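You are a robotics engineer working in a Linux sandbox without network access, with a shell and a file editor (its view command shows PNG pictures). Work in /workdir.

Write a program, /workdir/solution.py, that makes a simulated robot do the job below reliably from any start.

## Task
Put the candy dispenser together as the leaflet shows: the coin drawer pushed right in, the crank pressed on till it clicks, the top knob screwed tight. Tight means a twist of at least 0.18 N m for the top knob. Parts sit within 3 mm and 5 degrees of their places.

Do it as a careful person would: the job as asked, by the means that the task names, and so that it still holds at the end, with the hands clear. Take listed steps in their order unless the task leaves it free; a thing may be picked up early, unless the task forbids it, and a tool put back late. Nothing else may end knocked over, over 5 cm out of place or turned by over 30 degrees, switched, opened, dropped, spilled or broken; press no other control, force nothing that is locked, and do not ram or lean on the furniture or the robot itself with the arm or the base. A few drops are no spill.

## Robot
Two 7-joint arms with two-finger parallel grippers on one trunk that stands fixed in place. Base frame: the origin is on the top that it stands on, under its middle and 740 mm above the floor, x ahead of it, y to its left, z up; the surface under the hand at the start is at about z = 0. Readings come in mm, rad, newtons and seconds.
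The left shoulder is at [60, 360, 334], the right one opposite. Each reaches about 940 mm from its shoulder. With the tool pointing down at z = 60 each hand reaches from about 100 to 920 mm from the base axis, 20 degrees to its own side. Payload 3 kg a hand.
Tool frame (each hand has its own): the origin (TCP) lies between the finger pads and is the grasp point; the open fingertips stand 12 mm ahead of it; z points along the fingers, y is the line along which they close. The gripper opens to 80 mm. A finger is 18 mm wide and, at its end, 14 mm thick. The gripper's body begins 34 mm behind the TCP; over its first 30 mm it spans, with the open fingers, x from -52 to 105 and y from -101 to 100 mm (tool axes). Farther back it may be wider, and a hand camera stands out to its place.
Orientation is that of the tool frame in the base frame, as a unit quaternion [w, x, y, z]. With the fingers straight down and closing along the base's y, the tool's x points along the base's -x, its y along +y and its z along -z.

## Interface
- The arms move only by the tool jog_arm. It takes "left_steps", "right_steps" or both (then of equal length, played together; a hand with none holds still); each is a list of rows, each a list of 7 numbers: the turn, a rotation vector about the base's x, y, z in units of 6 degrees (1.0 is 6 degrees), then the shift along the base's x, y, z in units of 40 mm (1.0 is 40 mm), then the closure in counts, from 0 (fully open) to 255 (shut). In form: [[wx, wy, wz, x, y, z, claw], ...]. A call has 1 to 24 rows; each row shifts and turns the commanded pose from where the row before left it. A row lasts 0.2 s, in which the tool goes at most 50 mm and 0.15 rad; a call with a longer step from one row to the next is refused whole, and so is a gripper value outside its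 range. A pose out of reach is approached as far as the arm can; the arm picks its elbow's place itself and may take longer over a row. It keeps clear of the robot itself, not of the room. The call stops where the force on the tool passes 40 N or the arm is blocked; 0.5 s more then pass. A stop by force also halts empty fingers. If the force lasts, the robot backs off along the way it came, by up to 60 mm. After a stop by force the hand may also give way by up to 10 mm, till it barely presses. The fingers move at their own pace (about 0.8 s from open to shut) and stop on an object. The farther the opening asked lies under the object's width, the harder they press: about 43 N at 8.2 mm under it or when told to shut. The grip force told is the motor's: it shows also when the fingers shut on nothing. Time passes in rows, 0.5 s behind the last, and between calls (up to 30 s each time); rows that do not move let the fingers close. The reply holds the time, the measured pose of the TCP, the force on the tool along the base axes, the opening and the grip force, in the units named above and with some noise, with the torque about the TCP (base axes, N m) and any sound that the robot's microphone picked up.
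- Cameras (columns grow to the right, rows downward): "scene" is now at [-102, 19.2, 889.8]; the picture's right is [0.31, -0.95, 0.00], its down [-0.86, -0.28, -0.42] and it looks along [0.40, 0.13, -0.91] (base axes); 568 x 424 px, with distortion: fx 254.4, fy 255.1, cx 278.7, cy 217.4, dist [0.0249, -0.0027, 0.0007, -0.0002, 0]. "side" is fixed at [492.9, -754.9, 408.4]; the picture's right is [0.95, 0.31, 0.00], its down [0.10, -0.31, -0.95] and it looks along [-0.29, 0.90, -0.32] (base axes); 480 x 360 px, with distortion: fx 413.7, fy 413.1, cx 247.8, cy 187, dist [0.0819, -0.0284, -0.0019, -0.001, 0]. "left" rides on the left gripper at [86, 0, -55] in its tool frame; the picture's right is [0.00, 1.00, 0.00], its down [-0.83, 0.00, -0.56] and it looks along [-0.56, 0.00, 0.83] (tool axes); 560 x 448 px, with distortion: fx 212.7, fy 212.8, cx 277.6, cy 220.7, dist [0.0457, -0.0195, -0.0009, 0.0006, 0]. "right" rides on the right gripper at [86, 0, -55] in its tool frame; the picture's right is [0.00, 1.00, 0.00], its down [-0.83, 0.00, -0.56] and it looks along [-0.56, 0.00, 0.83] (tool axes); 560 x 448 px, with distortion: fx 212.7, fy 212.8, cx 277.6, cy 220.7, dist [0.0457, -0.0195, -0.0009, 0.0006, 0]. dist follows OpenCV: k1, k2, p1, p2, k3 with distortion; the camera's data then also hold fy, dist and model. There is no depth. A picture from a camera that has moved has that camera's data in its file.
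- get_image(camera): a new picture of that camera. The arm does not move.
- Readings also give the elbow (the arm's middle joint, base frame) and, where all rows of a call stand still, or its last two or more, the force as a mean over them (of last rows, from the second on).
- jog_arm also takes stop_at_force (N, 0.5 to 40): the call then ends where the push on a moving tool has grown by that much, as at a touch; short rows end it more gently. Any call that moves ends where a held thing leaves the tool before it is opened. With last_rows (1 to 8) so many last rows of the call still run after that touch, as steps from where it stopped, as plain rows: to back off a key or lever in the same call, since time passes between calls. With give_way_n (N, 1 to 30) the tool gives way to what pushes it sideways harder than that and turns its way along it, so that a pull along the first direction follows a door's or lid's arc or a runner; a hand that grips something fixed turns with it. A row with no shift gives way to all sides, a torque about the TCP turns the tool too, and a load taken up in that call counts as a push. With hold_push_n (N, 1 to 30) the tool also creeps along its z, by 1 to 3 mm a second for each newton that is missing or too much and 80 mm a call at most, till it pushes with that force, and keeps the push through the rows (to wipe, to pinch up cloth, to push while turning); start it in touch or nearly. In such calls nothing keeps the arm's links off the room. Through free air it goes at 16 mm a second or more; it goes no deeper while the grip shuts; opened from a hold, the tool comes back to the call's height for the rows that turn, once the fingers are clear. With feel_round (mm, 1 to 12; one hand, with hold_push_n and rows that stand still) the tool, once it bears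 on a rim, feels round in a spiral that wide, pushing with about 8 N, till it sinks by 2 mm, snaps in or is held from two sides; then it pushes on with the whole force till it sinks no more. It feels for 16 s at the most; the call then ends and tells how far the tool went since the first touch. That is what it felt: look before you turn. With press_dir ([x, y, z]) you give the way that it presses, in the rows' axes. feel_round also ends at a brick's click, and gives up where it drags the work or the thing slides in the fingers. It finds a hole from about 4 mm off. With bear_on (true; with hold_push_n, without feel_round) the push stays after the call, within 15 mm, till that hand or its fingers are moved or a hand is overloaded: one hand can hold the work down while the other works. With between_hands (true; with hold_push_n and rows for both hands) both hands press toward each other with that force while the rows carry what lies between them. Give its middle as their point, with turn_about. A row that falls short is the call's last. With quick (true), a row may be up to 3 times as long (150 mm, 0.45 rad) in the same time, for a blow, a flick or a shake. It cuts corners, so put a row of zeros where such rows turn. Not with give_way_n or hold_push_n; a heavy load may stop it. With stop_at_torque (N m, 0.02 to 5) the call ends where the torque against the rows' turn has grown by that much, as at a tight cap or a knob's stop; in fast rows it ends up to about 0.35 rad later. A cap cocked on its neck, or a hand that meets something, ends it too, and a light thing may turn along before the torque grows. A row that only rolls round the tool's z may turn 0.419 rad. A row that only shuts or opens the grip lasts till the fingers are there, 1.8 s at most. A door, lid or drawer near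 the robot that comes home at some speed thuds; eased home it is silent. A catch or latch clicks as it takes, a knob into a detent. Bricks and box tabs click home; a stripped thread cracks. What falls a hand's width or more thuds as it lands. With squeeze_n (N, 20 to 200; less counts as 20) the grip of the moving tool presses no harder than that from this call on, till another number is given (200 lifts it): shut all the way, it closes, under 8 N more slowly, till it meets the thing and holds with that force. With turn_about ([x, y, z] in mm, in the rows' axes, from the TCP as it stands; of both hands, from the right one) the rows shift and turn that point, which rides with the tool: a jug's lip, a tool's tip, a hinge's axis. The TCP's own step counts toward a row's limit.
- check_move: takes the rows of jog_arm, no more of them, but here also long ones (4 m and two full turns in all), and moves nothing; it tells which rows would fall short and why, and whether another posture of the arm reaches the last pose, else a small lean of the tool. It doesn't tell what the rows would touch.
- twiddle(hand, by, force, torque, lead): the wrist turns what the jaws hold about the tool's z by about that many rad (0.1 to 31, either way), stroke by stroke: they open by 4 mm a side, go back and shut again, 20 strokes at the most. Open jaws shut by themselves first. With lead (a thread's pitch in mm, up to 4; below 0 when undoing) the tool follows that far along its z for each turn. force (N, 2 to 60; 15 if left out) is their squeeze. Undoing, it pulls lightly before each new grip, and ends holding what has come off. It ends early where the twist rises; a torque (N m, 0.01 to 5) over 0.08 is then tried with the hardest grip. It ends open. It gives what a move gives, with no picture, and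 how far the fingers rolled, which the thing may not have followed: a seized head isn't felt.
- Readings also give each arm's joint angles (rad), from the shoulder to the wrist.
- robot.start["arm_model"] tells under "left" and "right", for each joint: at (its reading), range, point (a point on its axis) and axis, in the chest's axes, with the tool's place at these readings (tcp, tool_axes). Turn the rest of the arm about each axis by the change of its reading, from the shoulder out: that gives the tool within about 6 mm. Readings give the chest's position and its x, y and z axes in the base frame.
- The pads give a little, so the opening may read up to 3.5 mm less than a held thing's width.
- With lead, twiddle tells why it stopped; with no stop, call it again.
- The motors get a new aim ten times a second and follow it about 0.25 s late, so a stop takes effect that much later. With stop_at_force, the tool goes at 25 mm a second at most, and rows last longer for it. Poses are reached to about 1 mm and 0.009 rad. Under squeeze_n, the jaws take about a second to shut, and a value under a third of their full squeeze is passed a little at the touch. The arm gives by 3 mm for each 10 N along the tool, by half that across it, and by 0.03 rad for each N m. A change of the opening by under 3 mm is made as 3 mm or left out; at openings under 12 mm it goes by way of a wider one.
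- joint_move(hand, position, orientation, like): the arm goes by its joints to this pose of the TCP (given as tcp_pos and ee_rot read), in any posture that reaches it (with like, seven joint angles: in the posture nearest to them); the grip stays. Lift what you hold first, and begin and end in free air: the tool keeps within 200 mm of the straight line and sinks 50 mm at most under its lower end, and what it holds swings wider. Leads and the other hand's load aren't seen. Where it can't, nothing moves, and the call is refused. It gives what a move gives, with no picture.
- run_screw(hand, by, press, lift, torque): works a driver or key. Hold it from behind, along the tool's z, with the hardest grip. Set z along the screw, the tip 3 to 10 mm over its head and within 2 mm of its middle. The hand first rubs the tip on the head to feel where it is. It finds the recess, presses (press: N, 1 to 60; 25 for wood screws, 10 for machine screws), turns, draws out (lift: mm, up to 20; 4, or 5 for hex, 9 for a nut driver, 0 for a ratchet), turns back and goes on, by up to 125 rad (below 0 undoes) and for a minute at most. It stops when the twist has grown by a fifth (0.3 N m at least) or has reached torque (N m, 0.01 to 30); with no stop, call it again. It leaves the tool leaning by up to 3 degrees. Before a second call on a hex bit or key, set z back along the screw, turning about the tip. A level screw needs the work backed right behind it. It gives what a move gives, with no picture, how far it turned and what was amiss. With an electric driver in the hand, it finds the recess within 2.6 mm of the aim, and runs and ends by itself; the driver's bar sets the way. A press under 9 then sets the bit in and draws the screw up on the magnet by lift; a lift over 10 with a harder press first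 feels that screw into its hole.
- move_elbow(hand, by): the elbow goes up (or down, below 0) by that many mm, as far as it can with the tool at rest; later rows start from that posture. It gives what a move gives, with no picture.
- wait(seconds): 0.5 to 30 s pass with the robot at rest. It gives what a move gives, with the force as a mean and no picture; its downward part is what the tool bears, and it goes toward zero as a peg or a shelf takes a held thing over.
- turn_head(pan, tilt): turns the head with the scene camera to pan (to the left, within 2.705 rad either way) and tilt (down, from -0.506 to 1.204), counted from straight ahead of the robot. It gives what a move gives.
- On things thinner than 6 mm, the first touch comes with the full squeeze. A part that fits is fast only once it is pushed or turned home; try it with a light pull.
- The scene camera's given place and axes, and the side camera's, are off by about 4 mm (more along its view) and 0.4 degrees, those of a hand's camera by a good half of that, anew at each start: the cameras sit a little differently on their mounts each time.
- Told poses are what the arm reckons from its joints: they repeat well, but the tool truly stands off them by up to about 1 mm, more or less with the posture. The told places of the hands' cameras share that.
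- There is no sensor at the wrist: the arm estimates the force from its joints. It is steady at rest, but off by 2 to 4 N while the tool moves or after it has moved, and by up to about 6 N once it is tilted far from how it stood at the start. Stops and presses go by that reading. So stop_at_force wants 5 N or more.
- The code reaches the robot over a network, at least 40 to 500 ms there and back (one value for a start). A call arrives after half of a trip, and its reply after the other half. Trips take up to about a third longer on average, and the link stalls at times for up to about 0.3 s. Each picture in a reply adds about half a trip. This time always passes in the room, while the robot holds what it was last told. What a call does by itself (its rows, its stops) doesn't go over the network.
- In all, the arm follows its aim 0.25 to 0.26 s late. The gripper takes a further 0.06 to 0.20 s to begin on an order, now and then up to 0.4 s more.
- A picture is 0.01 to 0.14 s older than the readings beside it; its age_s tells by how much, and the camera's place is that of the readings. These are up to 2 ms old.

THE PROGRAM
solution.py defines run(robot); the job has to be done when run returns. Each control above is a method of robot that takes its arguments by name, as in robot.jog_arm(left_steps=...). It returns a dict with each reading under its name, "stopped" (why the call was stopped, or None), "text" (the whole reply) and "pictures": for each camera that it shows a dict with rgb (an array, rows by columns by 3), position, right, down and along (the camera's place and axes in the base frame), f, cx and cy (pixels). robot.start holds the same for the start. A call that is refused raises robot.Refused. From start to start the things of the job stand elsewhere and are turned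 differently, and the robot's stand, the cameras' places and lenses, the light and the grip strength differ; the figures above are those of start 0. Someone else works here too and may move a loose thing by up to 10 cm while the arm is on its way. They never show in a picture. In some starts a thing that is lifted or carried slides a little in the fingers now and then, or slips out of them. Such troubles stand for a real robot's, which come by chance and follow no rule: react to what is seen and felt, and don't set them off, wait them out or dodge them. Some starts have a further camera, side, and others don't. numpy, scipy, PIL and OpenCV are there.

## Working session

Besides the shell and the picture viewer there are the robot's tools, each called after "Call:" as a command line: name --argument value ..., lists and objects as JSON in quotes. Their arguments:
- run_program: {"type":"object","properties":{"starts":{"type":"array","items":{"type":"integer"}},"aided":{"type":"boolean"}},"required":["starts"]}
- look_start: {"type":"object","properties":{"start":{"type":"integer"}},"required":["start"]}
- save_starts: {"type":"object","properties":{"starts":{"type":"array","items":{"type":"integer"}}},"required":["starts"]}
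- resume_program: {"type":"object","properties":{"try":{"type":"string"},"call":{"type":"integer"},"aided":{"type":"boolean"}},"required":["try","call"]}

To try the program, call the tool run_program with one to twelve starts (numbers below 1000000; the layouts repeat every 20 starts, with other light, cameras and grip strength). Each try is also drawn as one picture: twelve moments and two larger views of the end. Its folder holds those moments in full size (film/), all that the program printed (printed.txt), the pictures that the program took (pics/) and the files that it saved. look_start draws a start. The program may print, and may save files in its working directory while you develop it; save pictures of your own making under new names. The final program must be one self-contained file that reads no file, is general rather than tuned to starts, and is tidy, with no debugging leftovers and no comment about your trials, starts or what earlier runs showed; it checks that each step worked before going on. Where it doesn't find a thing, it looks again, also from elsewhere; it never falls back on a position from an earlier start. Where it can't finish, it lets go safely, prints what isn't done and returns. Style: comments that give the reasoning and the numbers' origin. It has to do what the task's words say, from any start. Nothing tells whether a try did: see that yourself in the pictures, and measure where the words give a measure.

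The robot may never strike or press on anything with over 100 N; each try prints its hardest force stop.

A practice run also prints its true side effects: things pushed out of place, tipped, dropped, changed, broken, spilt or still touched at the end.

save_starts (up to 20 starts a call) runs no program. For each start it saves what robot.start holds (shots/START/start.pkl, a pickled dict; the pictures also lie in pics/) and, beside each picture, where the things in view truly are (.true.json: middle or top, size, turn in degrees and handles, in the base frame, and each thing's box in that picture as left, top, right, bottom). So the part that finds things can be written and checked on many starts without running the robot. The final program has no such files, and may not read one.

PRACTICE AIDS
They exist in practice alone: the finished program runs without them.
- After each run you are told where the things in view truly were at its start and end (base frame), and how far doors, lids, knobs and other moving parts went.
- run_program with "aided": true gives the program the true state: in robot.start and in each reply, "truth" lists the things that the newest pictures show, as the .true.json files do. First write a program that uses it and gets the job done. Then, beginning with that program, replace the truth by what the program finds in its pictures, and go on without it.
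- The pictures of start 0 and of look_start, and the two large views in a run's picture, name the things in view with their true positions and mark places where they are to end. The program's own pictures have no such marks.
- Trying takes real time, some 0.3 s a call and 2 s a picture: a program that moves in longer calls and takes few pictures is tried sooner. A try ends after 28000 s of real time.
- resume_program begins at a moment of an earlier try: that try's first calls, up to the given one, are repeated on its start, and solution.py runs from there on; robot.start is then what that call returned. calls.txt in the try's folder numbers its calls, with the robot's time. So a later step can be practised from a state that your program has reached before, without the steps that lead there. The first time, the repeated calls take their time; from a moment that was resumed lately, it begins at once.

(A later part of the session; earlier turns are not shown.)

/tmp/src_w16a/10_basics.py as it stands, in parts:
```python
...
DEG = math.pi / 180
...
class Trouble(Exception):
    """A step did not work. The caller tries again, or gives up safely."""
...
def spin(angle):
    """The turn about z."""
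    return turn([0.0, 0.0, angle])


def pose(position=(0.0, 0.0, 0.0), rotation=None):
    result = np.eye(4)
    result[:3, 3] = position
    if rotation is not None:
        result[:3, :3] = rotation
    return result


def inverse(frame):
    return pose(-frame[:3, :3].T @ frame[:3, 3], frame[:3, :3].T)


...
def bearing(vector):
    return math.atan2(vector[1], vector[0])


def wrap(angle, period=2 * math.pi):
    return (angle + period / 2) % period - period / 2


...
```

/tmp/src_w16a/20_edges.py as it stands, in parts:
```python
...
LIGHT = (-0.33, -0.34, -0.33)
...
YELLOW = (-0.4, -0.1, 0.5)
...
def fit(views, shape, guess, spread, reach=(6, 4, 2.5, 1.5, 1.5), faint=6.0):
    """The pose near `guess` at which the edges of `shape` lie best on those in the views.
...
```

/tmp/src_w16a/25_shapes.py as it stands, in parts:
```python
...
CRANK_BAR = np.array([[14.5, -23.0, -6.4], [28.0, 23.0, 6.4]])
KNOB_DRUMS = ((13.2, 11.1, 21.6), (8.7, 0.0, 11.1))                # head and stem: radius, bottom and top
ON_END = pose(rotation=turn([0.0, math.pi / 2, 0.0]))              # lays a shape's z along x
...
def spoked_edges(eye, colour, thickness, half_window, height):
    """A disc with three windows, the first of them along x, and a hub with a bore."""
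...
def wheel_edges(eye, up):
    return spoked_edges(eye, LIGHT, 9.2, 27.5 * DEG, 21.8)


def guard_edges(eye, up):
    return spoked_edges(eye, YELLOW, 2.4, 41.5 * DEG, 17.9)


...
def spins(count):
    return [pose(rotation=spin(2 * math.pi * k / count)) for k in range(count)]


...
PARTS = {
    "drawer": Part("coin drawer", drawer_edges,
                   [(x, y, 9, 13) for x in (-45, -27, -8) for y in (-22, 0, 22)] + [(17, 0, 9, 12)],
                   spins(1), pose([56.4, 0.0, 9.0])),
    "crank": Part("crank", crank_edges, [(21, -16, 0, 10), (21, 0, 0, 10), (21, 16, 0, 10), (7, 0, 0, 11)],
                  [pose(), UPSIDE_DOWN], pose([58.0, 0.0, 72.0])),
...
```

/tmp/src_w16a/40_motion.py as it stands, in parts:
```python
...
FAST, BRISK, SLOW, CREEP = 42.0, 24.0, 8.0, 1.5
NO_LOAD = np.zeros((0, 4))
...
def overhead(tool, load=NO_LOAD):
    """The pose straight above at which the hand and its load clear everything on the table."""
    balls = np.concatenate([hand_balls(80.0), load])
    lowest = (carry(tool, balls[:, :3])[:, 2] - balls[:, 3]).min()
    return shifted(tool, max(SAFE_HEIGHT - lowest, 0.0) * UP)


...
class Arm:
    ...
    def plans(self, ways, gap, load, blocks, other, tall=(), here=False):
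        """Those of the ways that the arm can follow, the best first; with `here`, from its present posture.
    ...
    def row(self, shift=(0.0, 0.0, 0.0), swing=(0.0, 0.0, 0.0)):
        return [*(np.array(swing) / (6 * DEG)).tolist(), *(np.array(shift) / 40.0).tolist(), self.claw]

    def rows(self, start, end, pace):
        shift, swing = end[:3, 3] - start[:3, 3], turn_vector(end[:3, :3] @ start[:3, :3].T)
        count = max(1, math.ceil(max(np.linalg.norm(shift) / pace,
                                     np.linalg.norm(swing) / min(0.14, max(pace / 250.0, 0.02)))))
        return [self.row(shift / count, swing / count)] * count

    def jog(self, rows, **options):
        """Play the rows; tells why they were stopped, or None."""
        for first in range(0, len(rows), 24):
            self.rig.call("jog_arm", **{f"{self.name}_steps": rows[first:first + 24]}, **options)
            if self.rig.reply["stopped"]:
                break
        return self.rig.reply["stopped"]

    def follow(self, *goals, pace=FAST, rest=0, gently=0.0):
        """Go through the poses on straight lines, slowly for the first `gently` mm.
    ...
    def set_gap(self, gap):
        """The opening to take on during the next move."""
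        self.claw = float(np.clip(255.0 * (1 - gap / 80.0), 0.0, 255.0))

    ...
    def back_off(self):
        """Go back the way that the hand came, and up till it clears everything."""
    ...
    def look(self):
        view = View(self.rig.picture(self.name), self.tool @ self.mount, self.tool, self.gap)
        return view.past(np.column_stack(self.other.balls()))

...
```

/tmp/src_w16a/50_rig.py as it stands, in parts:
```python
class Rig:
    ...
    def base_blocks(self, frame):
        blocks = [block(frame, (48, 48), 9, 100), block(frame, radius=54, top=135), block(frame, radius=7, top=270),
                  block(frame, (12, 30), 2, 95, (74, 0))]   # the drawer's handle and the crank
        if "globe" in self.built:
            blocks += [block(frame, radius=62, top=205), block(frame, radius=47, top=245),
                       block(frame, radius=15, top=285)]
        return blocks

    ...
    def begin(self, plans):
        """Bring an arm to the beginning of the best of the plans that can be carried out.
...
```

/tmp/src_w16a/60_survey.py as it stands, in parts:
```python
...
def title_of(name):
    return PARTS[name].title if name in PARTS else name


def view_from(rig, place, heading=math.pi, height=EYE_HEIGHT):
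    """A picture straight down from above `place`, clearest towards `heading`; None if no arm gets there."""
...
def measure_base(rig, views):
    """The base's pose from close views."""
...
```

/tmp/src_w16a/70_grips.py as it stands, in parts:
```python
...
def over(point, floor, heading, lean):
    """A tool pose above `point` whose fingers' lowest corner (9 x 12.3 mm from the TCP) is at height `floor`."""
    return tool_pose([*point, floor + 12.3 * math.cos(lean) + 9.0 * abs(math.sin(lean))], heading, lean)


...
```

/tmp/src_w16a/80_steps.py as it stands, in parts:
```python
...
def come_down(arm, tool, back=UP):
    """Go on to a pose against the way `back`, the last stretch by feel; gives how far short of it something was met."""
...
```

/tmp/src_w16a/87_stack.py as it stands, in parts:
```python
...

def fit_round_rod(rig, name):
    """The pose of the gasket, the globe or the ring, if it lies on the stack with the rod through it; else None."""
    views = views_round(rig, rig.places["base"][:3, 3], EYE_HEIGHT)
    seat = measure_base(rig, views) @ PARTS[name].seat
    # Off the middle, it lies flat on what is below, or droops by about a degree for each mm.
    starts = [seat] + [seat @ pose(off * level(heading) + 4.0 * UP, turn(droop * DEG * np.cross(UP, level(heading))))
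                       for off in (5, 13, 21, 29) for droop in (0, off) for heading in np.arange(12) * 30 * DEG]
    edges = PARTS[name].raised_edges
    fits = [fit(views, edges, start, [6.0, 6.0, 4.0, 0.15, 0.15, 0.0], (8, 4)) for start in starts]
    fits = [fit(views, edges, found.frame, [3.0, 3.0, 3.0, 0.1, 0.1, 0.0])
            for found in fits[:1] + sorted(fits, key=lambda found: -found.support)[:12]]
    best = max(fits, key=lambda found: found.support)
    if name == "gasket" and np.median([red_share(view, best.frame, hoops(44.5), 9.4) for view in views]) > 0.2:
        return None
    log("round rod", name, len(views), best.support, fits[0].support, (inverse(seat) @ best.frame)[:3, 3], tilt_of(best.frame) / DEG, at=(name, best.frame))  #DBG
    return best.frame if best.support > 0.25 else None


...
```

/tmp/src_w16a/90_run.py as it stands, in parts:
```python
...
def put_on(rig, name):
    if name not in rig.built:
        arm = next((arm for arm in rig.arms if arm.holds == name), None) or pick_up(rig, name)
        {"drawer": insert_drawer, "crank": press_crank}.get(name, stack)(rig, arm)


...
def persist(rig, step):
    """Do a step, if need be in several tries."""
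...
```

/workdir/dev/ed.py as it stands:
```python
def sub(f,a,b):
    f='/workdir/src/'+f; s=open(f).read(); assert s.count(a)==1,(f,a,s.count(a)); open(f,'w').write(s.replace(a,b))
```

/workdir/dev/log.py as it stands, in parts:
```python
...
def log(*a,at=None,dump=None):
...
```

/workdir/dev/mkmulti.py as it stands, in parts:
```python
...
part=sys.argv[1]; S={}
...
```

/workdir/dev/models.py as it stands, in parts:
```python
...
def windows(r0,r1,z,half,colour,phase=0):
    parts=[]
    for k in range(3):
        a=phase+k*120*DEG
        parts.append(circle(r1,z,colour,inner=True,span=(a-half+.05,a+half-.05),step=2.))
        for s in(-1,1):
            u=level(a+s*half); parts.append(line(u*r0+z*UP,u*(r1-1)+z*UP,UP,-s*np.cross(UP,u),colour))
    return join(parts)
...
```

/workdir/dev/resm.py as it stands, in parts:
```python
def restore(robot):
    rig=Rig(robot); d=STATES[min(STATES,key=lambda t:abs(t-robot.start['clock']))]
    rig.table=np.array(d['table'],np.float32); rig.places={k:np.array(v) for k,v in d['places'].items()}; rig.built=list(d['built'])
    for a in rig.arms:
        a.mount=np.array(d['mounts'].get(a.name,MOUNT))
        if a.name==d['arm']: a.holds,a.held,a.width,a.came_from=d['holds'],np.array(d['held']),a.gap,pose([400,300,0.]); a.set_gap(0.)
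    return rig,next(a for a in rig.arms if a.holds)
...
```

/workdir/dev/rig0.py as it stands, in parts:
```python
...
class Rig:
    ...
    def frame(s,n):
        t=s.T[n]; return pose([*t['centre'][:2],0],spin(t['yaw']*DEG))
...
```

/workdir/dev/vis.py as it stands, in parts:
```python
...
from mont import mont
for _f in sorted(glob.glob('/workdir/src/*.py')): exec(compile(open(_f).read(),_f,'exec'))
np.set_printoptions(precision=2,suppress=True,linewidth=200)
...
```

```bash
cd /workdir && cat dev/mkres.py dev/res.py dev/log.py dev/ed.py build.sh; cat src/50_rig.py; sed -n 95,162p src/30_arms.py
```

```text
# usage: mkres.py RUN VIEW [until] [pushed] [prep code]   -> writes dev/state.py
import sys,pickle,glob,numpy as np
run,view=sys.argv[1],int(sys.argv[2]); until=sys.argv[3] if len(sys.argv)>3 else None
pushed=len(sys.argv)>4 and sys.argv[4]=='1'; prep=sys.argv[5] if len(sys.argv)>5 else 'pass'
d=pickle.load(open('/workdir/runs/%s/v%03d.pkl'%(run,view),'rb')); mounts={}
for f in sorted(glob.glob('/workdir/runs/%s/v*.pkl'%run)):
    e=pickle.load(open(f,'rb'))
    n=e.get('arm') or ('right' if e['other'][0][0][1]>0 else 'left')
    mounts[n]=(np.linalg.inv(e['tool'])@e['camera']).tolist()
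st=dict(table=d['table'].tolist(),places={k:v.tolist() for k,v in d['places'].items()},built=d['built'],mounts=mounts,held=None if d['held'] is None else d['held'].tolist(),holds=d['holds'])
open('/workdir/dev/state.py','w').write('\nSTATE=%r\nUNTIL=%r\nPUSHED=%r\ndef PREP(rig):\n    %s\n'%(st,until,pushed,prep))
print(d['built'],list(d['places']),d['holds'],list(mounts))

# resume helper: rebuild the rig's knowledge from a saved view, and go on with the steps from there
def restore(robot,run_dir,view,mounts=None):
    rig=Rig(robot); d=STATE
    rig.table=np.array(d['table'],np.float32); rig.places={k:np.array(v) for k,v in d['places'].items()}; rig.built=list(d['built'])
    for a in rig.arms: a.mount=np.array(d['mounts'][a.name])
    return rig
def run(robot):
    rig=restore(robot,None,None)
    PREP(rig)
    steps=[("placing the base", place_base)] if 'drawer' not in rig.built else []
    for name, part in PARTS.items():
        steps.append((f"putting on the {part.title}", lambda rig, name=name: put_on(rig, name)))
        if name == "drawer" and not PUSHED: steps.append(("pushing the drawer home", push_drawer))
        if name==UNTIL!='knob': break
    else: steps.append(("tightening the knob", tighten_knob))
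    for t,s in steps:
        log('STEP',t); persist(rig,s)
    log('END')


import pickle,time
np.set_printoptions(precision=1,suppress=True,linewidth=200)
NAMES={'candy dispenser base':'base','coin drawer':'drawer','dispenser crank':'crank','dispensing wheel':'wheel','guard plate':'guard','globe gasket':'gasket','dispenser globe':'globe','top ring':'ring','dispenser dome':'dome','top knob':'knob','leaflet':'leaflet'}
MID=dict(base=[3,0,134],drawer=[-14,0,11],crank=[14,0,0],wheel=[0,0,11],guard=[0,0,9],gasket=[0,0,4.7],globe=[0,0,52.5],ring=[0,0,5.5],dome=[0,0,14],knob=[0,0,13],leaflet=[0,0,133])
_S=dict(T={},n=0,rig=None,t0=time.process_time(),stamp={})
def log(*a,at=None,dump=None):
    g=_S['rig']
    if dump is not None:
        _S['d']=_S.get('d',0)+1; a=a+('[d%02d]'%_S['d'],)
        pickle.dump(dict(reply={k:v for k,v in g.reply.items() if k not in('pictures',)},start={k:v for k,v in g.robot.start.items() if k!='pictures'},places=g.places,built=g.built,missing=g.missing,table=g.table,setbacks=g.setbacks,
          arms=[{k:getattr(m,k) for k in('holds','held','width','came_from','way_back','barred','mount','claw')} for m in g.arms],plan=(dump.arm.name,dump.way,dump.path) if dump!=1 else None),open('d%02d.pkl'%_S['d'],'wb'))
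    s=' '.join('%.2f'%x if isinstance(x,(float,np.floating)) else str(x) for x in a)
    if at and at[1] is not None and at[0] in _S['T']:
        n,F=at; t=_S['T'][n]; d=np.array(t['centre'])-carry(F,MID[n])
        s+=' | true-est %s'%d
        if n in('base','drawer','crank','wheel','guard'): s+=' yaw %.0f'%(wrap(t['yaw']*DEG-(90*DEG if n in('base','drawer','crank') else 0)-bearing(F[:3,1])+90*DEG,(120 if n in('wheel','guard') else 180 if n=='crank' else 360)*DEG)/DEG)
        if _S['stamp'][n]!=_S['n']: s+=' (old)'
    s='%4.0f/%3.0f v%d '%(g.reply.get('clock',0) if g else 0,time.process_time()-_S['t0'],_S['n'])+s
    open('log.txt','a').write(s+'\n')
    if a[0] in ('SETBACK','END','AFTER','TRUTH'): print(s[:150],flush=True)
def _take(r):
    for t in r.get('truth',[]): _S['T'][NAMES[t['name']]]=t; _S['stamp'][NAMES[t['name']]]=_S['n']
_init=Rig.__init__
def _i(s,robot): _init(s,robot); _S['rig']=s; _take(robot.start)
Rig.__init__=_i
def _picture(s,cam):
    r=s.robot.get_image(camera=cam); _S['n']+=1; _take(r); return r['pictures'][cam]
Rig.picture=_picture
_call=Rig.call
def _c(s,name,**k):
    try: _call(s,name,**k)
    finally:
        with open('full.txt','a') as f:
            h=k.get('hand') or ('left' if 'left_steps' in k else 'right'); r=s.reply
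            rows=k.get(h+'_steps'); o={a:b for a,b in k.items() if not a.endswith('_steps') and a not in('like','orientation','position','hand')}
            f.write('%.1f v%d %s %s %s %s | pos %s F %s M %s gap %s | %s\n'%(r.get('clock',0),_S['n'],name,h,'' if rows is None else '%d rows d=%s claw %.0f'%(len(rows),np.sum(rows,0)[3:6]*40,rows[-1][6]),o or '',r.get(h+'_tcp_pos'),r.get(h+'_wrist_force'),r.get(h+'_moment'),r.get(h+'_finger_gap'),r.get('stopped') or ''))
        if s.reply.get('truth'): _take(s.reply)
        for l in s.reply['text'].split('\n'):
            if l.startswith('heard') or 'felt' in l or ('stopped' in l and 'as much as was asked' not in l and 'twist' not in l): log('   >',l[:200])
Rig.call=_c
_look=Arm.look
def _l(s):
    v=_look(s); g=s.rig
    pickle.dump(dict(arm=s.name,rgb=v.rgb,f=v.focal[0],fy=v.focal[1],cx=v.centre[0],cy=v.centre[1],dist=v.dist,camera=v.camera,tool=v.tool,gap=v.gap,holds=s.holds,held=s.held,places=dict(g.places),built=list(g.built),T={k:t for k,t in _S['T'].items() if _S['stamp'][k]==_S['n']},other=s.other.balls(),table=g.table),open('v%03d.pkl'%_S['n'],'wb'))
    return v
Arm.look=_l
_cf=Arm.can_follow
def _can(s,goals):
    rb=s.rig.robot; poses=[s.tool,*goals]
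    rows=[s.row(e[:3,3]-b[:3,3],turn_vector(e[:3,:3]@b[:3,:3].T)) for b,e in zip(poses,poses[1:])]
    t=rb.check_move(**{f"{s.name}_steps":rows})['text']; ok="would fall short" not in t
    if not ok: log('   > check',s.name,goals[-1][:3,3],'head %.0f lean %.0f'%(bearing(goals[-1][:3,0])/DEG,math.asin(goals[-1][2,0])/DEG),s.joints,t.replace('\n',' ')[:330])
    return ok
Arm.can_follow=_can
def sub(f,a,b):
    f='/workdir/src/'+f; s=open(f).read(); assert s.count(a)==1,(f,a,s.count(a)); open(f,'w').write(s.replace(a,b))
#!/bin/bash
cd /workdir; cat src/*.py "$@" > solution.py; python3 -c "import ast;ast.parse(open('solution.py').read())"


class Rig:
    """The robot, and what it knows of the table."""

    def __init__(self, robot):
        self.robot, self.reply = robot, robot.start
        self.arms = [Arm(self, hand) for hand in HANDS]
        self.fixed = robot_blocks([arm.chain for arm in self.arms])
        self.shunned = shunned_balls([arm.chain for arm in self.arms])
        self.table = None   # the corners of its top
        self.places = {}    # the poses of the base, the leaflet and the loose parts
        self.built = []     # the parts that have been put on the base
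        self.missing = {}   # things that must be found anew, should a step fail, and where to look first
        self.ruled_out = []   # the places at which a close look did not show what is being sought
        self.sounds = ""
        self.setbacks = 0   # in the present step
        self.random = np.random.default_rng(0)

    def call(self, name, **arguments):
        self.reply = getattr(self.robot, name)(**arguments)
        self.sounds += " ".join(line for line in self.reply["text"].splitlines() if line.startswith("heard"))
        for arm in self.arms:
            told = f"{arm.name} hand): the held thing left" in self.reply["text"]
            if arm.holds and (told or arm.gap < arm.width / 2):
                self.missing[arm.holds], arm.holds = arm.tool[:3, 3], None
                raise Trouble("it slipped out of the fingers")

    def clicked(self):
        return "snap" in self.sounds or "click" in self.sounds

    def picture(self, camera):
        return self.robot.get_image(camera=camera)["pictures"][camera]

    def on_table(self, points, margin):
        return depth_within(self.table, points) > margin

    def base_blocks(self, frame):
        blocks = [block(frame, (48, 48), 9, 100), block(frame, radius=54, top=135), block(frame, radius=7, top=270),
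                  block(frame, (12, 30), 2, 95, (74, 0))]   # the drawer's handle and the crank
        if "globe" in self.built:
            blocks += [block(frame, radius=62, top=205), block(frame, radius=47, top=245),
                       block(frame, radius=15, top=285)]
        return blocks

    def blocks_of(self, name):
        frame = self.places[name]
        if name == "base":
            return self.base_blocks(frame)
        if name == "leaflet":   # 420 x 193 x 265 mm; its face leans back from its front edge
            steps = (0, 16, 32, 53, 106, 159, 212, 265)
            return [block(frame, (210, 96.5 - 0.264 * low), 0, high, (0, 0.264 * low))
                    for low, high in zip(steps, steps[1:])]
        balls = load_balls(name, frame)
        middle = (balls[:, :2].min(0) + balls[:, :2].max(0)) / 2
        radius = (np.linalg.norm(balls[:, :2] - middle, axis=1) + balls[:, 3]).max()
        return [block(pose([*middle, 0.0]), radius=radius, top=(balls[:, 2] + balls[:, 3]).max())]

    def blocks(self, near=()):
        """What stands on the table, but for the things in `near`. Tall things not yet found may be anywhere."""
        rows = [row for name in self.places if name not in near for row in self.blocks_of(name)]
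        if "base" not in self.places or "leaflet" not in self.places:
            rows.append(block(pose([430.0, 0.0, 0.0]), (290, 750), 0, 270))
        return rows

    def plans(self, ways, arms=None, **options):
        """Plans for either arm, the best first. The other arm is taken to get out of the way as far as it can."""
        found = []
        for arm in arms or self.arms:
            shoulder = arm.other.chain.points[1]
            for plan in arm.plans(ways, other=(shoulder[None], np.array([75.0])), **options):
                centres, radii = arm.balls(plan.path)
                near = np.linalg.norm(centres - shoulder, axis=1) < radii + 230.0
                room = arm.other.room_from(arm.other.parkings, centres[near], radii[near]).max() if near.any() else 99.0
                plan.cost += max(45.0 - room, 0.0) ** 2 / 200.0
                found += [plan] * bool(room > 17.0)
        return sorted(found, key=lambda plan: plan.cost)

    def make_room(self, arm, path):
        """Get the other arm out of the way of these postures; tells whether it is."""
        other, swept = arm.other, arm.balls(path)
        if other.room_from(other.joints[None], *swept)[0] < 60.0 and other.aloft:
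            rooms = other.room_from(other.parkings, *swept)
            for k in np.argsort(5 * np.abs(other.parkings - other.joints).max(1) - np.minimum(rooms, 60.0))[:3]:
                if rooms[k] > 15.0 and other.travel(other.parkings[k]):
                    break
        return other.room_from(other.joints[None], *swept)[0] > 15.0

    def bring(self, arm, goal):
        """Bring an arm to a posture, if need be after the other has made room for its swing."""
        swing = arm.joints + np.linspace(0.0, 1.0, 12)[:, None] * (goal - arm.joints)
        return arm.travel(goal) or (self.make_room(arm, swing) and arm.travel(goal))

    def begin(self, plans):
        """Bring an arm to the beginning of the best of the plans that can be carried out.

        After a setback the choice is shaken up, so that the same thing is not tried over and over.
        """
        plans = sorted(plans, key=lambda plan: plan.cost + 0.7 * self.setbacks * self.random.random())
        for plan in itertools.islice((plan for plan in plans if not plan.arm.is_barred(plan.path)), 10):
            arm = plan.arm
            if self.make_room(arm, plan.path) and self.bring(arm, plan.path[0]) and arm.can_follow(plan.way):
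                return plan
            log("barred", plan.arm.name, plan.way[-1][:3, 3], plan.path[0], dump=plan)  #DBG
            arm.barred.append(plan.path[-1])
        raise Trouble("no arm can get there")

    def park(self, arm):
        return any(arm.travel(arm.parkings[k]) for k in np.argsort(np.abs(arm.parkings - arm.joints).max(1))[:3])
        + [(90, -9, -64, 21), (90, 9, -64, 21), (58, 0, -82, 24)]         # the camera on its bracket
        + [(0, 0, -135, 48), (58, 0, -142, 34), (-58, 0, -142, 34)], float)


def block(frame, half=(0.0, 0.0), radius=0.0, top=0.0, middle=(0.0, 0.0)):
    """An upright box with rounded corners that stands on the table: a row for `room_left`."""
    x, y, _ = carry(frame, [*middle, 0.0])
    return x, y, bearing(frame[:3, 0]), *half, radius, top


def past_corner(first, second):
    """The distance from a square corner, given those from its two faces; below 0 within it."""
    return np.hypot(np.maximum(first, 0.0), np.maximum(second, 0.0)) + np.minimum(np.maximum(first, second), 0.0)


def room_left(centres, radii, blocks, enough=80.0):
    """The least distance from any of the balls (last axis but one) to any of the blocks, unless that is ample."""
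    least = np.full(centres.shape[:-1], 1e3)
    xs, ys, lowest = centres[..., 0].copy(), centres[..., 1].copy(), centres[..., 2] - radii
    for x, y, angle, half_x, half_y, radius, top in blocks:
        reach = enough + np.max(radii) + radius + math.hypot(half_x, half_y)
        near = np.nonzero((lowest < top + 60.0) & (np.abs(xs - x) < reach) & (np.abs(ys - y) < reach))
        cos, sin, east, north = math.cos(angle), math.sin(angle), xs[near] - x, ys[near] - y
        beside = past_corner(np.abs(cos * east + sin * north) - half_x, np.abs(cos * north - sin * east) - half_y)
        least[near] = np.minimum(least[near], past_corner(beside - radius, centres[..., 2][near] - top))
    return (least - radii).min(-1)


def ball_gap(centres, radii, others, other_radii):
    """The least distance between two sets of balls."""
    square = ((centres ** 2).sum(-1)[..., :, None] + (others ** 2).sum(-1)[..., None, :]
              - 2 * centres @ np.swapaxes(others, -1, -2))
    return (np.sqrt(np.maximum(square, 0.0)) - radii[:, None] - other_radii).min((-1, -2))


def robot_blocks(chains):
    """The camera mast (foot, plate and the pole that leans back) and the arms' feet and columns."""
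    origin = pose()
    blocks = [block(origin, radius=60, top=50), block(origin, (100, 35), 2, 112, (-25, 0))]
    blocks += [block(origin, radius=32, top=z, middle=(25 - 0.21 * z, 0)) for z in (250, 400, 550, 700, 950)]
    for chain in chains:
        foot = pose(chain.points[0])
        blocks += [block(foot, radius=57, top=330), block(foot, (55, 75), 20, 60, (-80, 0))]
        blocks += [block(foot, (30, 0), radius, top, (-30, 0)) for radius, top in ((72, 45), (66, 90), (60, 140))]
    return blocks


def shunned_balls(chains):
    """What the robot keeps its hands out of round the arms' feet, as check_move tells it to about 2 mm."""
    feet = [chain.points[0] for chain in chains]
    offsets = ((5, 6, 67, 97), (5, 6, 119, 93), (0, 0, 225, 86), (-79, -6, 71, 93))
    balls = np.array([(foot[0] + ahead, foot[1] - inward * np.sign(foot[1]), z, radius)
                      for foot in feet for ahead, inward, z, radius in offsets])
    return balls[:, :3], balls[:, 3]


def behind_blocks(points, eye, blocks):
    """Which of the points any of the blocks holds or hides from `eye`."""
    hidden = np.zeros(len(points), bool)
    for x, y, angle, half_x, half_y, radius, top in blocks:
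        to_block = inverse(pose([x, y, 0.0], spin(angle)))
        local, source = carry(to_block, points), carry(to_block, eye)
        if half_x or half_y:
            corner = np.array([half_x + radius, half_y + radius, top])
            hidden |= behind_box(local, source, -corner, corner)
        else:
            hidden |= behind_drum(local, source, radius, 0.0, top)
    return hidden
```

```bash
cd /workdir
cat > /tmp/e1.py <<'E'
exec(open('/workdir/dev/ed.py').read())
sub('25_shapes.py','''KNOB_DRUMS = (''','''DISCS = {"wheel": (9.2, 27.5 * DEG), "guard": (2.4, 41.5 * DEG)}   # thickness, and half the span of a window
KNOB_DRUMS = (''')
sub('25_shapes.py','spoked_edges(eye, LIGHT, 9.2, 27.5 * DEG, 21.8)','spoked_edges(eye, LIGHT, *DISCS["wheel"], 21.8)')
sub('25_shapes.py','spoked_edges(eye, YELLOW, 2.4, 41.5 * DEG, 17.9)','spoked_edges(eye, YELLOW, *DISCS["guard"], 17.9)')
sub('87_stack.py','''def fit_round_rod(rig, name):''','''def out_of_line(name, view, base):
    """By how much the wheel or the guard is turned on its seat."""
    seat = base @ PARTS[name].seat
    fits = [fit([view], PARTS[name].edges, seat @ start, [1.5, 1.5, 3.0, 0.0, 0.0, 0.2], reach=(9, 6, 4, 2.5, 1.5, 1.5))
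            for start in spins(18)[:6]]
    found = max(fits, key=lambda found: found.support)
    log("in line", name, wrap(bearing(found.frame[:3, 0]) - bearing(seat[:3, 0]), 120 * DEG) / DEG, found.support, at=(name, seat))  #DBG
    return wrap(bearing(found.frame[:3, 0]) - bearing(seat[:3, 0]), 120 * DEG)


def line_up(rig, name):
    """A disc may spin a little as it slides down the rod. Turn it back with a fingertip in one of its windows."""
    view = view_from(rig, rig.places["base"][:2, 3])
    if not view:
        raise Trouble("no arm can get over the base")
    base = measure_base(rig, [view])
    error = out_of_line(name, view, base)
    if abs(error) < 3 * DEG:
        return
    # The fingers straddle the collar, as with the gasket. The inner one dips 3 mm, and is then 20 degrees wide.
    thickness, half_window = DISCS[name]
    window = base @ PARTS[name].seat @ pose(rotation=spin(error - math.copysign(half_window - 16 * DEG, error)))
    tools = [window @ twin @ over((45.5, 0.0), thickness - 3.0, side * 90 * DEG, 47 * DEG)
             for twin in PARTS[name].twins for side in (-1, 1)]
    plan = rig.begin(rig.plans([[overhead(tool), tool] for tool in tools], gap=28.0, load=NO_LOAD,
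                               blocks=rig.blocks(("base",)), tall=rig.base_blocks(base)))
    arm = plan.arm
    arm.set_gap(28.0)
    arm.follow(plan.way[0], rest=2)
    if come_down(arm, plan.way[1]) > 2.0:
        raise Trouble("a finger met something on the way down")
    for _ in range(12):   # the hand never turns by more than the disc has to, so it cannot overshoot
        swing = base @ pose(rotation=spin(np.clip(-error, -0.15, 0.15))) @ inverse(base)
        arm.follow(swing @ arm.tool, pace=CREEP, rest=2)
        arm.way_back = [swing @ stop for stop in arm.way_back]
        error = out_of_line(name, arm.look(), base)
        if abs(error) < 1.5 * DEG:
            return arm.back_off()
    raise Trouble("it did not turn")


def fit_round_rod(rig, name):''')
sub('90_run.py','''            steps.append(("pushing the drawer home", push_drawer))
''','''            steps.append(("pushing the drawer home", push_drawer))
        if name in DISCS:
            steps.append((f"lining up the {part.title}", lambda rig, name=name: line_up(rig, name)))
''')
E
python3 /tmp/e1.py; grep -n '("wheel", "guard")' src/*.py | cut -c1-150; grep -n "seated wheel\|lying wheel\|STEP putting on the disp" runs/084_start185/log.txt runs/084_start168/log.txt runs/084_start182/log.txt| cut -c1-120; cat dev/mkmulti.py dev/resm.py
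```

```text
src/70_grips.py:44:    headings = (-90, 90) if radius else range(0, 120, 15) if name in ("wheel", "guard") else (0,)
src/75_plans.py:121:        rise = (14.0 if name in ("wheel", "guard") else 4.0) * UP   # what the hand needs to clear the table
src/80_steps.py:24:    if arm.holds in ("wheel", "guard"):   # a round hub can also roll between them
src/87_stack.py:102:    if name in ("wheel", "guard"):   # these two slide the rest of the way by themselves
src/87_stack.py:111:        if name not in ("wheel", "guard") and come_down(arm, let_go) < 3.0 and arm.seize(name, arm.width):
src/87_stack.py:139:    found = fit([view], PARTS[name].raised_edges, seat, [1.5, 1.5, 3.0, 0.03, 0.03, 0.2 * (name in ("wheel", "guard"))])
runs/084_start185/log.txt:87: 566/195 v38 STEP putting on the dispensing wheel
runs/084_start185/log.txt:90: 583/197 v40 lying wheel 0.96 218 | true-est [-0.1  0.3 -0. ] yaw 0
runs/084_start185/log.txt:102: 632/199 v46 seated wheel [ 0.2  0.1 -2.6] [ 0.6  0.5 -0.4] 0.96 227 | true-est [-0.5  0.7
runs/084_start168/log.txt:77: 422/137 v30 STEP putting on the dispensing wheel
runs/084_start168/log.txt:80: 439/140 v32 lying wheel 0.99 225 | true-est [-0.2 -0.8 -0. ] yaw 0
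runs/084_start168/log.txt:88: 474/141 v36 seated wheel [-0.1 -0.5 -2.2] [ 0.   0.5 -0.2] 0.93 227 | true-est [ 1.1 -0.2 
runs/084_start182/log.txt:67: 389/ 95 v27 STEP putting on the dispensing wheel
runs/084_start182/log.txt:71: 398/ 98 v29 lying wheel 1.00 225 | true-est [0.8 0.5 0. ] yaw 0
runs/084_start182/log.txt:83: 455/101 v35 seated wheel [-0.4  0.6 -2.5] [-0.4 -0.5 -0.3] 0.97 221 | true-est [2.  0.8 0.
# usage: mkmulti.py PART run...  -> dev/state.py with the states right after PART was lifted; prints the calls to resume from
import sys,pickle,glob,re,numpy as np
part=sys.argv[1]; S={}
for run in sys.argv[2:]:
    mounts={}; st=None
    for f in sorted(glob.glob('/workdir/runs/%s/v*.pkl'%run)):
        e=pickle.load(open(f,'rb')); n=e.get('arm') or ('right' if e['other'][0][0][1]>0 else 'left')
        mounts[n]=(np.linalg.inv(e['tool'])@e['camera']).tolist()
        if st is None and e['holds']==part and np.hypot(*(e['tool'][:2,3]-e['places']['base'][:2,3]))<150:
            st=dict(table=e['table'].tolist(),places={k:v.tolist() for k,v in e['places'].items()},built=e['built'],held=e['held'].tolist(),arm=n,holds=part); v=int(f[-7:-4])
    st['mounts']=mounts
    L=[l.split() for l in open('/workdir/runs/%s/full.txt'%run)]
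    k=next(i for i,l in enumerate(L) if l[1]=='v%d'%(v-1) and l[2]=='joint_move')
    t=float(L[k-1][0]); C=[l.split() for l in open('/workdir/runs/%s/calls.txt'%run)]
    c=min((c for c in C if c[3]!='get_image'),key=lambda c:abs(float(c[1])-t)); S[t]=st; print(run,c,t)
open('/workdir/dev/state.py','w').write('\nSTATES=%r\n'%S)

def restore(robot):
    rig=Rig(robot); d=STATES[min(STATES,key=lambda t:abs(t-robot.start['clock']))]
    rig.table=np.array(d['table'],np.float32); rig.places={k:np.array(v) for k,v in d['places'].items()}; rig.built=list(d['built'])
    for a in rig.arms:
        a.mount=np.array(d['mounts'].get(a.name,MOUNT))
        if a.name==d['arm']: a.holds,a.held,a.width,a.came_from=d['holds'],np.array(d['held']),a.gap,pose([400,300,0.]); a.set_gap(0.)
    return rig,next(a for a in rig.arms if a.holds)
def tell(rig,what,hand=None):
    rig.picture(hand or next((a.name for a in rig.arms if a.holds),'scene'))
    log('TRUTH',what,*['%s %s t%s'%(n,[int(x) for x in _S['T'][n]['centre']],_S['T'][n].get('tilt')) for n in('guard','gasket','globe','ring') if n in _S['T'] and _S['T'][n]['centre'][2]>100])
```

```bash
cd /workdir && cat > /tmp/e2.py <<'E'
exec(open('/workdir/dev/ed.py').read())
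import re,glob
for f in glob.glob('/workdir/src/*.py'):
    s=open(f).read(); t=s.replace('in ("wheel", "guard")','in DISCS')
    if s!=t: open(f,'w').write(t)
sub('87_stack.py','''    view = view_from(rig, rig.places["base"][:2, 3])
    if not view:
        raise Trouble("no arm can get over the base")
''','''    if rig.setbacks > 4:   # the other parts can go on all the same
        return print(f"Not done: lining up the {title_of(name)}.")
    view = view_from(rig, rig.places["base"][:2, 3])
    if not view:
        raise Trouble("no arm can get over the base")
''')
E
python3 /tmp/e2.py
cat > dev/e70.py <<'E'

_tb=turn_back
def turn_back(arm,seat):
    _tb(arm,seat); k=sorted(STATES).index(min(STATES,key=lambda t:abs(t-arm.rig.robot.start['clock'])))
    off=dict(wheel=(8,-9,25,-5,5),guard=(-7,10,-20,5,-5))[arm.holds][k]
    arm.jog(arm.rows(pose(), pose(rotation=spin(off*DEG)), SLOW) + [arm.row()] * 2)
def run(robot):
    rig,arm=restore(robot)
    for n in DISCS:
        persist(rig,lambda rig:put_on(rig,n)); log('STEP line',n); persist(rig,lambda rig:line_up(rig,n))
    log('END')
E
python3 dev/mkmulti.py wheel 084_start168 084_start178 084_start182 084_start184 084_start185; ./build.sh dev/log.py dev/state.py dev/resm.py dev/e70.py
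```

```text
084_start168 ['225', '450.5', 's', 'jog_arm'] 450.5
084_start178 ['152', '312.3', 's', 'jog_arm'] 312.3
084_start182 ['214', '413.4', 's', 'jog_arm'] 413.4
084_start184 ['201', '428.1', 's', 'jog_arm'] 428.1
084_start185 ['292', '593.6', 's', 'jog_arm'] 593.6
```

Call:
resume_program --try "084_start178" --call 152 --aided true

```text
start 178: the program ran to its end; ended at 577 s after 145 calls; force stops 1, the hardest at 40 N; side effects: none; picture: runs/087_start178/film.png
truly, at the start (base frame, mm): candy dispenser base middle [371.0, 12.0, 134.0], turned 161.0 degrees; dispensing wheel middle [180.0, 212.0, 11.0], turned 23.0 degrees; guard plate middle [358.0, -271.0, 9.0], turned -139.0 degrees; globe gasket middle [190.0, 91.0, 5.0], turned -9.0 degrees; dispenser globe middle [370.0, 320.0, 53.0], turned 154.0 degrees; top ring middle [237.0, -116.0, 6.0], turned -84.0 degrees; dispenser dome middle [342.0, 528.0, 14.0], turned 153.0 degrees; coin drawer middle [190.0, 444.0, 11.0], turned -159.0 degrees; dispenser crank middle [391.0, -425.0, 9.0], turned -104.0 degrees; top knob middle [103.0, -187.0, 13.0], turned -70.0 degrees; leaflet middle [583.0, -245.0, 133.0], turned -89.0 degrees
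truly, at the end (base frame, mm): candy dispenser base middle [363.0, 5.0, 134.0], turned 133.0 degrees; dispensing wheel middle [362.0, 3.0, 111.0], turned 13.0 degrees; guard plate middle [361.0, 3.0, 131.0], turned 14.0 degrees; globe gasket middle [190.0, 91.0, 5.0], turned -9.0 degrees; dispenser globe middle [370.0, 320.0, 53.0], turned 154.0 degrees; top ring middle [237.0, -116.0, 6.0], turned -84.0 degrees; dispenser dome middle [342.0, 528.0, 14.0], turned 153.0 degrees; coin drawer middle [394.0, 34.0, 20.0], turned 133.0 degrees; dispenser crank middle [414.0, 53.0, 72.0], turned 133.0 degrees; top knob middle [103.0, -187.0, 13.0], turned -70.0 degrees; leaflet middle [583.0, -245.0, 133.0], turned -89.0 degrees
 398/  7 v11 SETBACK it slipped out of the fingers [d01]
 577/ 38 v31 END
```

```bash
cd /workdir && grep -v "find " runs/087_start178/log.txt | cut -c1-150; sed -n 14,30p runs/087_start178/full.txt | cut -c1-200
```

```text
 320/  1 v2 base 0.68 573 | true-est [ 0.9 -0.4 -0.7] yaw -1
 320/  1 v2 rod [ 0.8  0.  -0. ] 0.87 88
 320/  1 v2 in hand wheel 20.80 (0.7, 126, array([-0.3, -0.1,  0.5]), array([ 0.1, -0.9,  0. ])) (0.76, 128, array([-0.3, -0.4,  0.6]), array([ 2.4, -
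 328/  1 v2 threading 258.00 | true-est [ 0.6  0.1 -1. ] yaw -1
 334/  1 v2 down 0.00 | true-est [ 0.6 -0.1 -0.4] yaw -1
 334/  1 v3 in hand wheel 20.80 (0.71, 131, array([ 0.1, -0. ,  0.2]), array([-0. , -0.4, -0.1])) (0.73, 131, array([-0.1, -0.2,  0.3]), array([-0.4, 
 334/  1 v3 rolled -0.03
 339/  1 v4 seated wheel [-0.2 -0.5 -1.9] [-0.2 -0.1  7.6] 0.92 227 | true-est [ 1.1 -0.3 -0. ] yaw 7
 341/  1 v4 STEP line wheel
 345/  2 v5 base 0.88 307 | true-est [ 1.3 -0.1 -0.1] yaw -1
 345/  2 v5 in line wheel 7.42 0.93 | true-est [ 1.5 -0.  -0. ] yaw 7
 358/  3 v6 in line wheel 7.36 0.60 | true-est [ 1.5 -0.  -0. ] yaw 7
 361/  3 v7 in line wheel 7.81 0.65 | true-est [ 1.5 -0.  -0. ] yaw 7
 364/  3 v8 in line wheel 3.96 0.68 | true-est [ 2.5 -0.  -0. ] yaw 3
 366/  3 v9 in line wheel -0.38 0.65 | true-est [ 2.5 -0.  -0. ] yaw -1
 382/  6 v9 take guard left lean 47 cost 0.41
 386/  7 v11 lying guard 1.00 240 | true-est [-0.7  0.5  0. ] yaw 0
 398/  7 v11    > heard: thud
 398/  7 v11    > stopped in row 13 (left hand): the held thing left the tool; the commanded pose is now the measured one
 398/  7 v11 SETBACK it slipped out of the fingers [d01]
 449/ 29 v16 fallen guard 4 0.76 [(0.76, 0), (0.75, 0)]
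 449/ 29 v16 lies guard 0 0 | true-est [-0.2  1.2  0. ] yaw 0
 477/ 33 v16 take guard left lean 47 cost 0.36
 482/ 33 v18 lying guard 1.00 242 | true-est [-0.7  0.3  0. ] yaw 0
 507/ 35 v20 base 0.86 457 | true-est [ 0.9 -1.5  0.3] yaw -1
 507/ 35 v20 rod [ 0.7 -1.   0. ] 0.75 88
 507/ 35 v20 in hand guard 19.90 (0.65, 140, array([-2.1, -0.1,  0.1]), array([-0.,  1., -0.])) (0.78, 143, array([-2.3, -0.1,  0.1]), array([-2.6,  1
 518/ 35 v20 threading 258.00 | true-est [ 0.  -0.2  0.9] yaw 0
 524/ 35 v20 down 0.00 | true-est [0.3 0.3 0.1] yaw 0
 524/ 35 v21 in hand guard 19.80 (0.59, 143, array([-0.1,  0. , -0. ]), array([-0. ,  0.2,  0.1])) (0.64, 144, array([-0.4,  0.2, -0.1]), array([0.3, 
 524/ 35 v21 rolled 0.45
 529/ 35 v22 seated guard [-0.2  0.3 -2.1] [-0.4 -0.3 -7.8] 0.90 242 | true-est [ 1.1 -1.4 -0. ] yaw -8
 531/ 35 v22 STEP line guard
 535/ 36 v23 base 0.58 308 | true-est [2.  0.7 0. ] yaw -1
 535/ 36 v23 in line guard -7.73 0.90 | true-est [ 2.1  0.7 -0. ] yaw -8
 552/ 37 v24 in line guard 8.24 0.81 | true-est [ 2.1  0.7 -0. ] yaw 8
 555/ 37 v25 in line guard 8.31 0.84 | true-est [ 2.1  0.7 -0. ] yaw 8
 558/ 37 v26 in line guard 8.26 0.86 | true-est [ 2.1  0.7 -0. ] yaw 8
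 561/ 37 v27 in line guard 8.15 0.84 | true-est [ 2.1  0.7 -0. ] yaw 8
 564/ 38 v28 in line guard 8.56 0.86 | true-est [ 2.1  0.7 -0. ] yaw 8
 567/ 38 v29 in line guard 8.46 0.83 | true-est [ 2.1  0.7 -0. ] yaw 8
 570/ 38 v30 in line guard 8.68 0.79 | true-est [ 2.1  0.7 -0. ] yaw 8
 574/ 38 v31 in line guard 0.17 0.78 | true-est [ 2.1  0.7 -0. ] yaw 0
 577/ 38 v31 END
344.8 v4 jog_arm right 1 rows d=[0. 0. 0.] claw 0  | pos [400.2, 3.8, 351.6] F [-1.4, -1.2, 0.3] M [0.11, -0.42, -0.08] gap 79.8 | 
347.2 v5 joint_move right   | pos [330.3, 38.0, 331.7] F [-1.3, 0.3, -0.7] M [-0.09, -0.17, -0.09] gap 79.8 | 
348.6 v5 jog_arm right 3 rows d=[ 0.2  0.  -0.3] claw 166  | pos [330.3, 38.0, 331.3] F [-0.5, -1.2, -1.2] M [-0.06, -0.06, -0.18] gap 28.6 | 
352.6 v5 jog_arm right 17 rows d=[   0.2    0.  -184.1] claw 166  | pos [331.0, 38.1, 147.4] F [-0.8, 0.5, -0.7] M [-0.01, -0.13, -0.02] gap 28.6 | 
355.7 v5 jog_arm right 12 rows d=[ -0.5  -0.1 -26.2] claw 166 {'stop_at_force': 8.0} | pos [330.9, 38.1, 120.6] F [1.4, -2.0, 0.1] M [0.13, -0.03, -0.05] gap 28.6 | 
358.2 v5 jog_arm right 9 rows d=[ 4.8  3.4 -0. ] claw 166  | pos [335.5, 42.0, 120.3] F [-0.5, -0.8, 0.0] M [0.03, -0.25, -0.15] gap 28.6 | 
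361.1 v6 jog_arm right 9 rows d=[ 5.2  2.8 -0. ] claw 166  | pos [340.4, 44.2, 121.0] F [-1.2, -1.3, -1.2] M [-0.01, -0.28, -0.2] gap 28.6 | 
363.9 v7 jog_arm right 9 rows d=[ 5.8  2.2 -0. ] claw 166  | pos [346.3, 46.7, 121.0] F [-0.8, -1.6, 3.3] M [0.18, -0.26, -0.28] gap 28.5 | 
366.2 v8 jog_arm right 6 rows d=[ 3.   0.8 -0. ] claw 166  | pos [349.8, 47.8, 121.1] F [-1.3, -1.9, -0.7] M [0.19, -0.34, -0.25] gap 28.6 | 
369.9 v9 jog_arm right 13 rows d=[ -0.8  -0.4 210.3] claw 166  | pos [349.2, 46.5, 331.4] F [-1.1, -1.4, 0.0] M [0.2, -0.29, -0.19] gap 28.6 | 
374.2 v9 joint_move right   | pos [460.0, -329.1, 468.8] F [1.8, -0.7, -1.5] M [0.17, 0.02, -0.1] gap 28.6 | 
376.1 v9 joint_move right   | pos [289.7, -640.1, 469.9] F [0.7, -1.4, 0.1] M [0.22, -0.12, -0.08] gap 28.6 | 
379.6 v9 joint_move left   | pos [578.8, 292.5, 527.3] F [-0.1, 1.2, -1.2] M [-0.07, -0.17, -0.22] gap 63.0 | 
381.9 v9 joint_move left   | pos [353.9, -273.5, 347.0] F [1.4, 1.1, -0.1] M [0.03, -0.07, -0.13] gap 63.0 | 
383.4 v9 jog_arm left 3 rows d=[0.1 0.5 1. ] claw 96  | pos [353.7, -272.6, 349.1] F [1.5, 1.3, -0.4] M [-0.11, -0.05, -0.12] gap 49.9 | 
386.3 v10 jog_arm left 9 rows d=[   0.3   -0.4 -265.1] claw 96  | pos [354.2, -273.1, 83.6] F [0.3, 0.6, -1.1] M [-0.04, -0.16, -0.09] gap 49.9 | 
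388.5 v11 jog_arm left 5 rows d=[  4.5   1.6 -38.6] claw 96  | pos [358.2, -271.5, 44.7] F [0.9, 1.8, -0.6] M [-0.08, -0.06, -0.15] gap 49.9 | 
```

Call:
resume_program --try "084_start182" --call 214 --aided true

```text
start 182: the program ran to its end; ended at 559 s after 92 calls; force stops 0; side effects: none; picture: runs/088_start182/film.png
truly, at the start (base frame, mm): candy dispenser base middle [221.0, 138.0, 134.0], turned 24.0 degrees; dispensing wheel middle [211.0, 299.0, 11.0], turned 98.0 degrees; guard plate middle [63.0, -184.0, 9.0], turned -179.0 degrees; globe gasket middle [184.0, -17.0, 5.0], turned 113.0 degrees; dispenser globe middle [479.0, 302.0, 53.0], turned -159.0 degrees; top ring middle [393.0, 1.0, 6.0], turned -62.0 degrees; dispenser dome middle [453.0, 538.0, 14.0], turned -121.0 degrees; coin drawer middle [237.0, 600.0, 11.0], turned 103.0 degrees; dispenser crank middle [345.0, -187.0, 9.0], turned 75.0 degrees; top knob middle [293.0, 9.0, 13.0], turned -34.0 degrees; leaflet middle [592.0, -123.0, 133.0], turned -89.0 degrees
truly, at the end (base frame, mm): candy dispenser base middle [362.0, 150.0, 134.0], turned -93.0 degrees; dispensing wheel middle [364.0, 151.0, 111.0], turned 26.0 degrees; guard plate middle [364.0, 151.0, 131.0], turned 146.0 degrees; globe gasket middle [184.0, -17.0, 5.0], turned 113.0 degrees; dispenser globe middle [479.0, 302.0, 53.0], turned -159.0 degrees; top ring middle [393.0, 1.0, 6.0], turned -62.0 degrees; dispenser dome middle [453.0, 538.0, 14.0], turned -121.0 degrees; coin drawer middle [322.0, 153.0, 20.0], turned -93.0 degrees; dispenser crank middle [292.0, 154.0, 72.0], turned -93.0 degrees; top knob middle [293.0, 9.0, 13.0], turned -34.0 degrees; leaflet middle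 [592.0, -123.0, 133.0], turned -89.0 degrees
 425/  2 v2 SETBACK it slid in the fingers [d01]
 559/ 10 v17 END
```

Call:
resume_program --try "084_start184" --call 201 --aided true

```text
start 184: the program ran to its end; ended at 608 s after 94 calls; force stops 0; side effects: none; picture: runs/089_start184/film.png
truly, at the start (base frame, mm): candy dispenser base middle [160.0, -149.0, 134.0], turned 34.0 degrees; dispensing wheel middle [238.0, 32.0, 11.0], turned 132.0 degrees; guard plate middle [354.0, -512.0, 9.0], turned 179.0 degrees; globe gasket middle [210.0, -329.0, 5.0], turned 95.0 degrees; dispenser globe middle [459.0, 7.0, 53.0], turned 1.0 degrees; top ring middle [398.0, -381.0, 6.0], turned 2.0 degrees; dispenser dome middle [497.0, 208.0, 14.0], turned 88.0 degrees; coin drawer middle [177.0, 244.0, 11.0], turned 37.0 degrees; dispenser crank middle [167.0, -604.0, 9.0], turned 148.0 degrees; top knob middle [109.0, -455.0, 13.0], turned -147.0 degrees; leaflet middle [594.0, -420.0, 133.0], turned -90.0 degrees
truly, at the end (base frame, mm): candy dispenser base middle [156.0, -149.0, 134.0], turned 91.0 degrees; dispensing wheel middle [154.0, -149.0, 111.0], turned 90.0 degrees; guard plate middle [154.0, -149.0, 131.0], turned -28.0 degrees; globe gasket middle [210.0, -329.0, 5.0], turned 95.0 degrees; dispenser globe middle [459.0, 7.0, 53.0], turned 1.0 degrees; top ring middle [398.0, -381.0, 6.0], turned 2.0 degrees; dispenser dome middle [497.0, 208.0, 14.0], turned 88.0 degrees; coin drawer middle [196.0, -148.0, 20.0], turned 91.0 degrees; dispenser crank middle [226.0, -148.0, 72.0], turned 91.0 degrees; top knob middle [109.0, -455.0, 13.0], turned -147.0 degrees
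 608/ 10 v21 END
```

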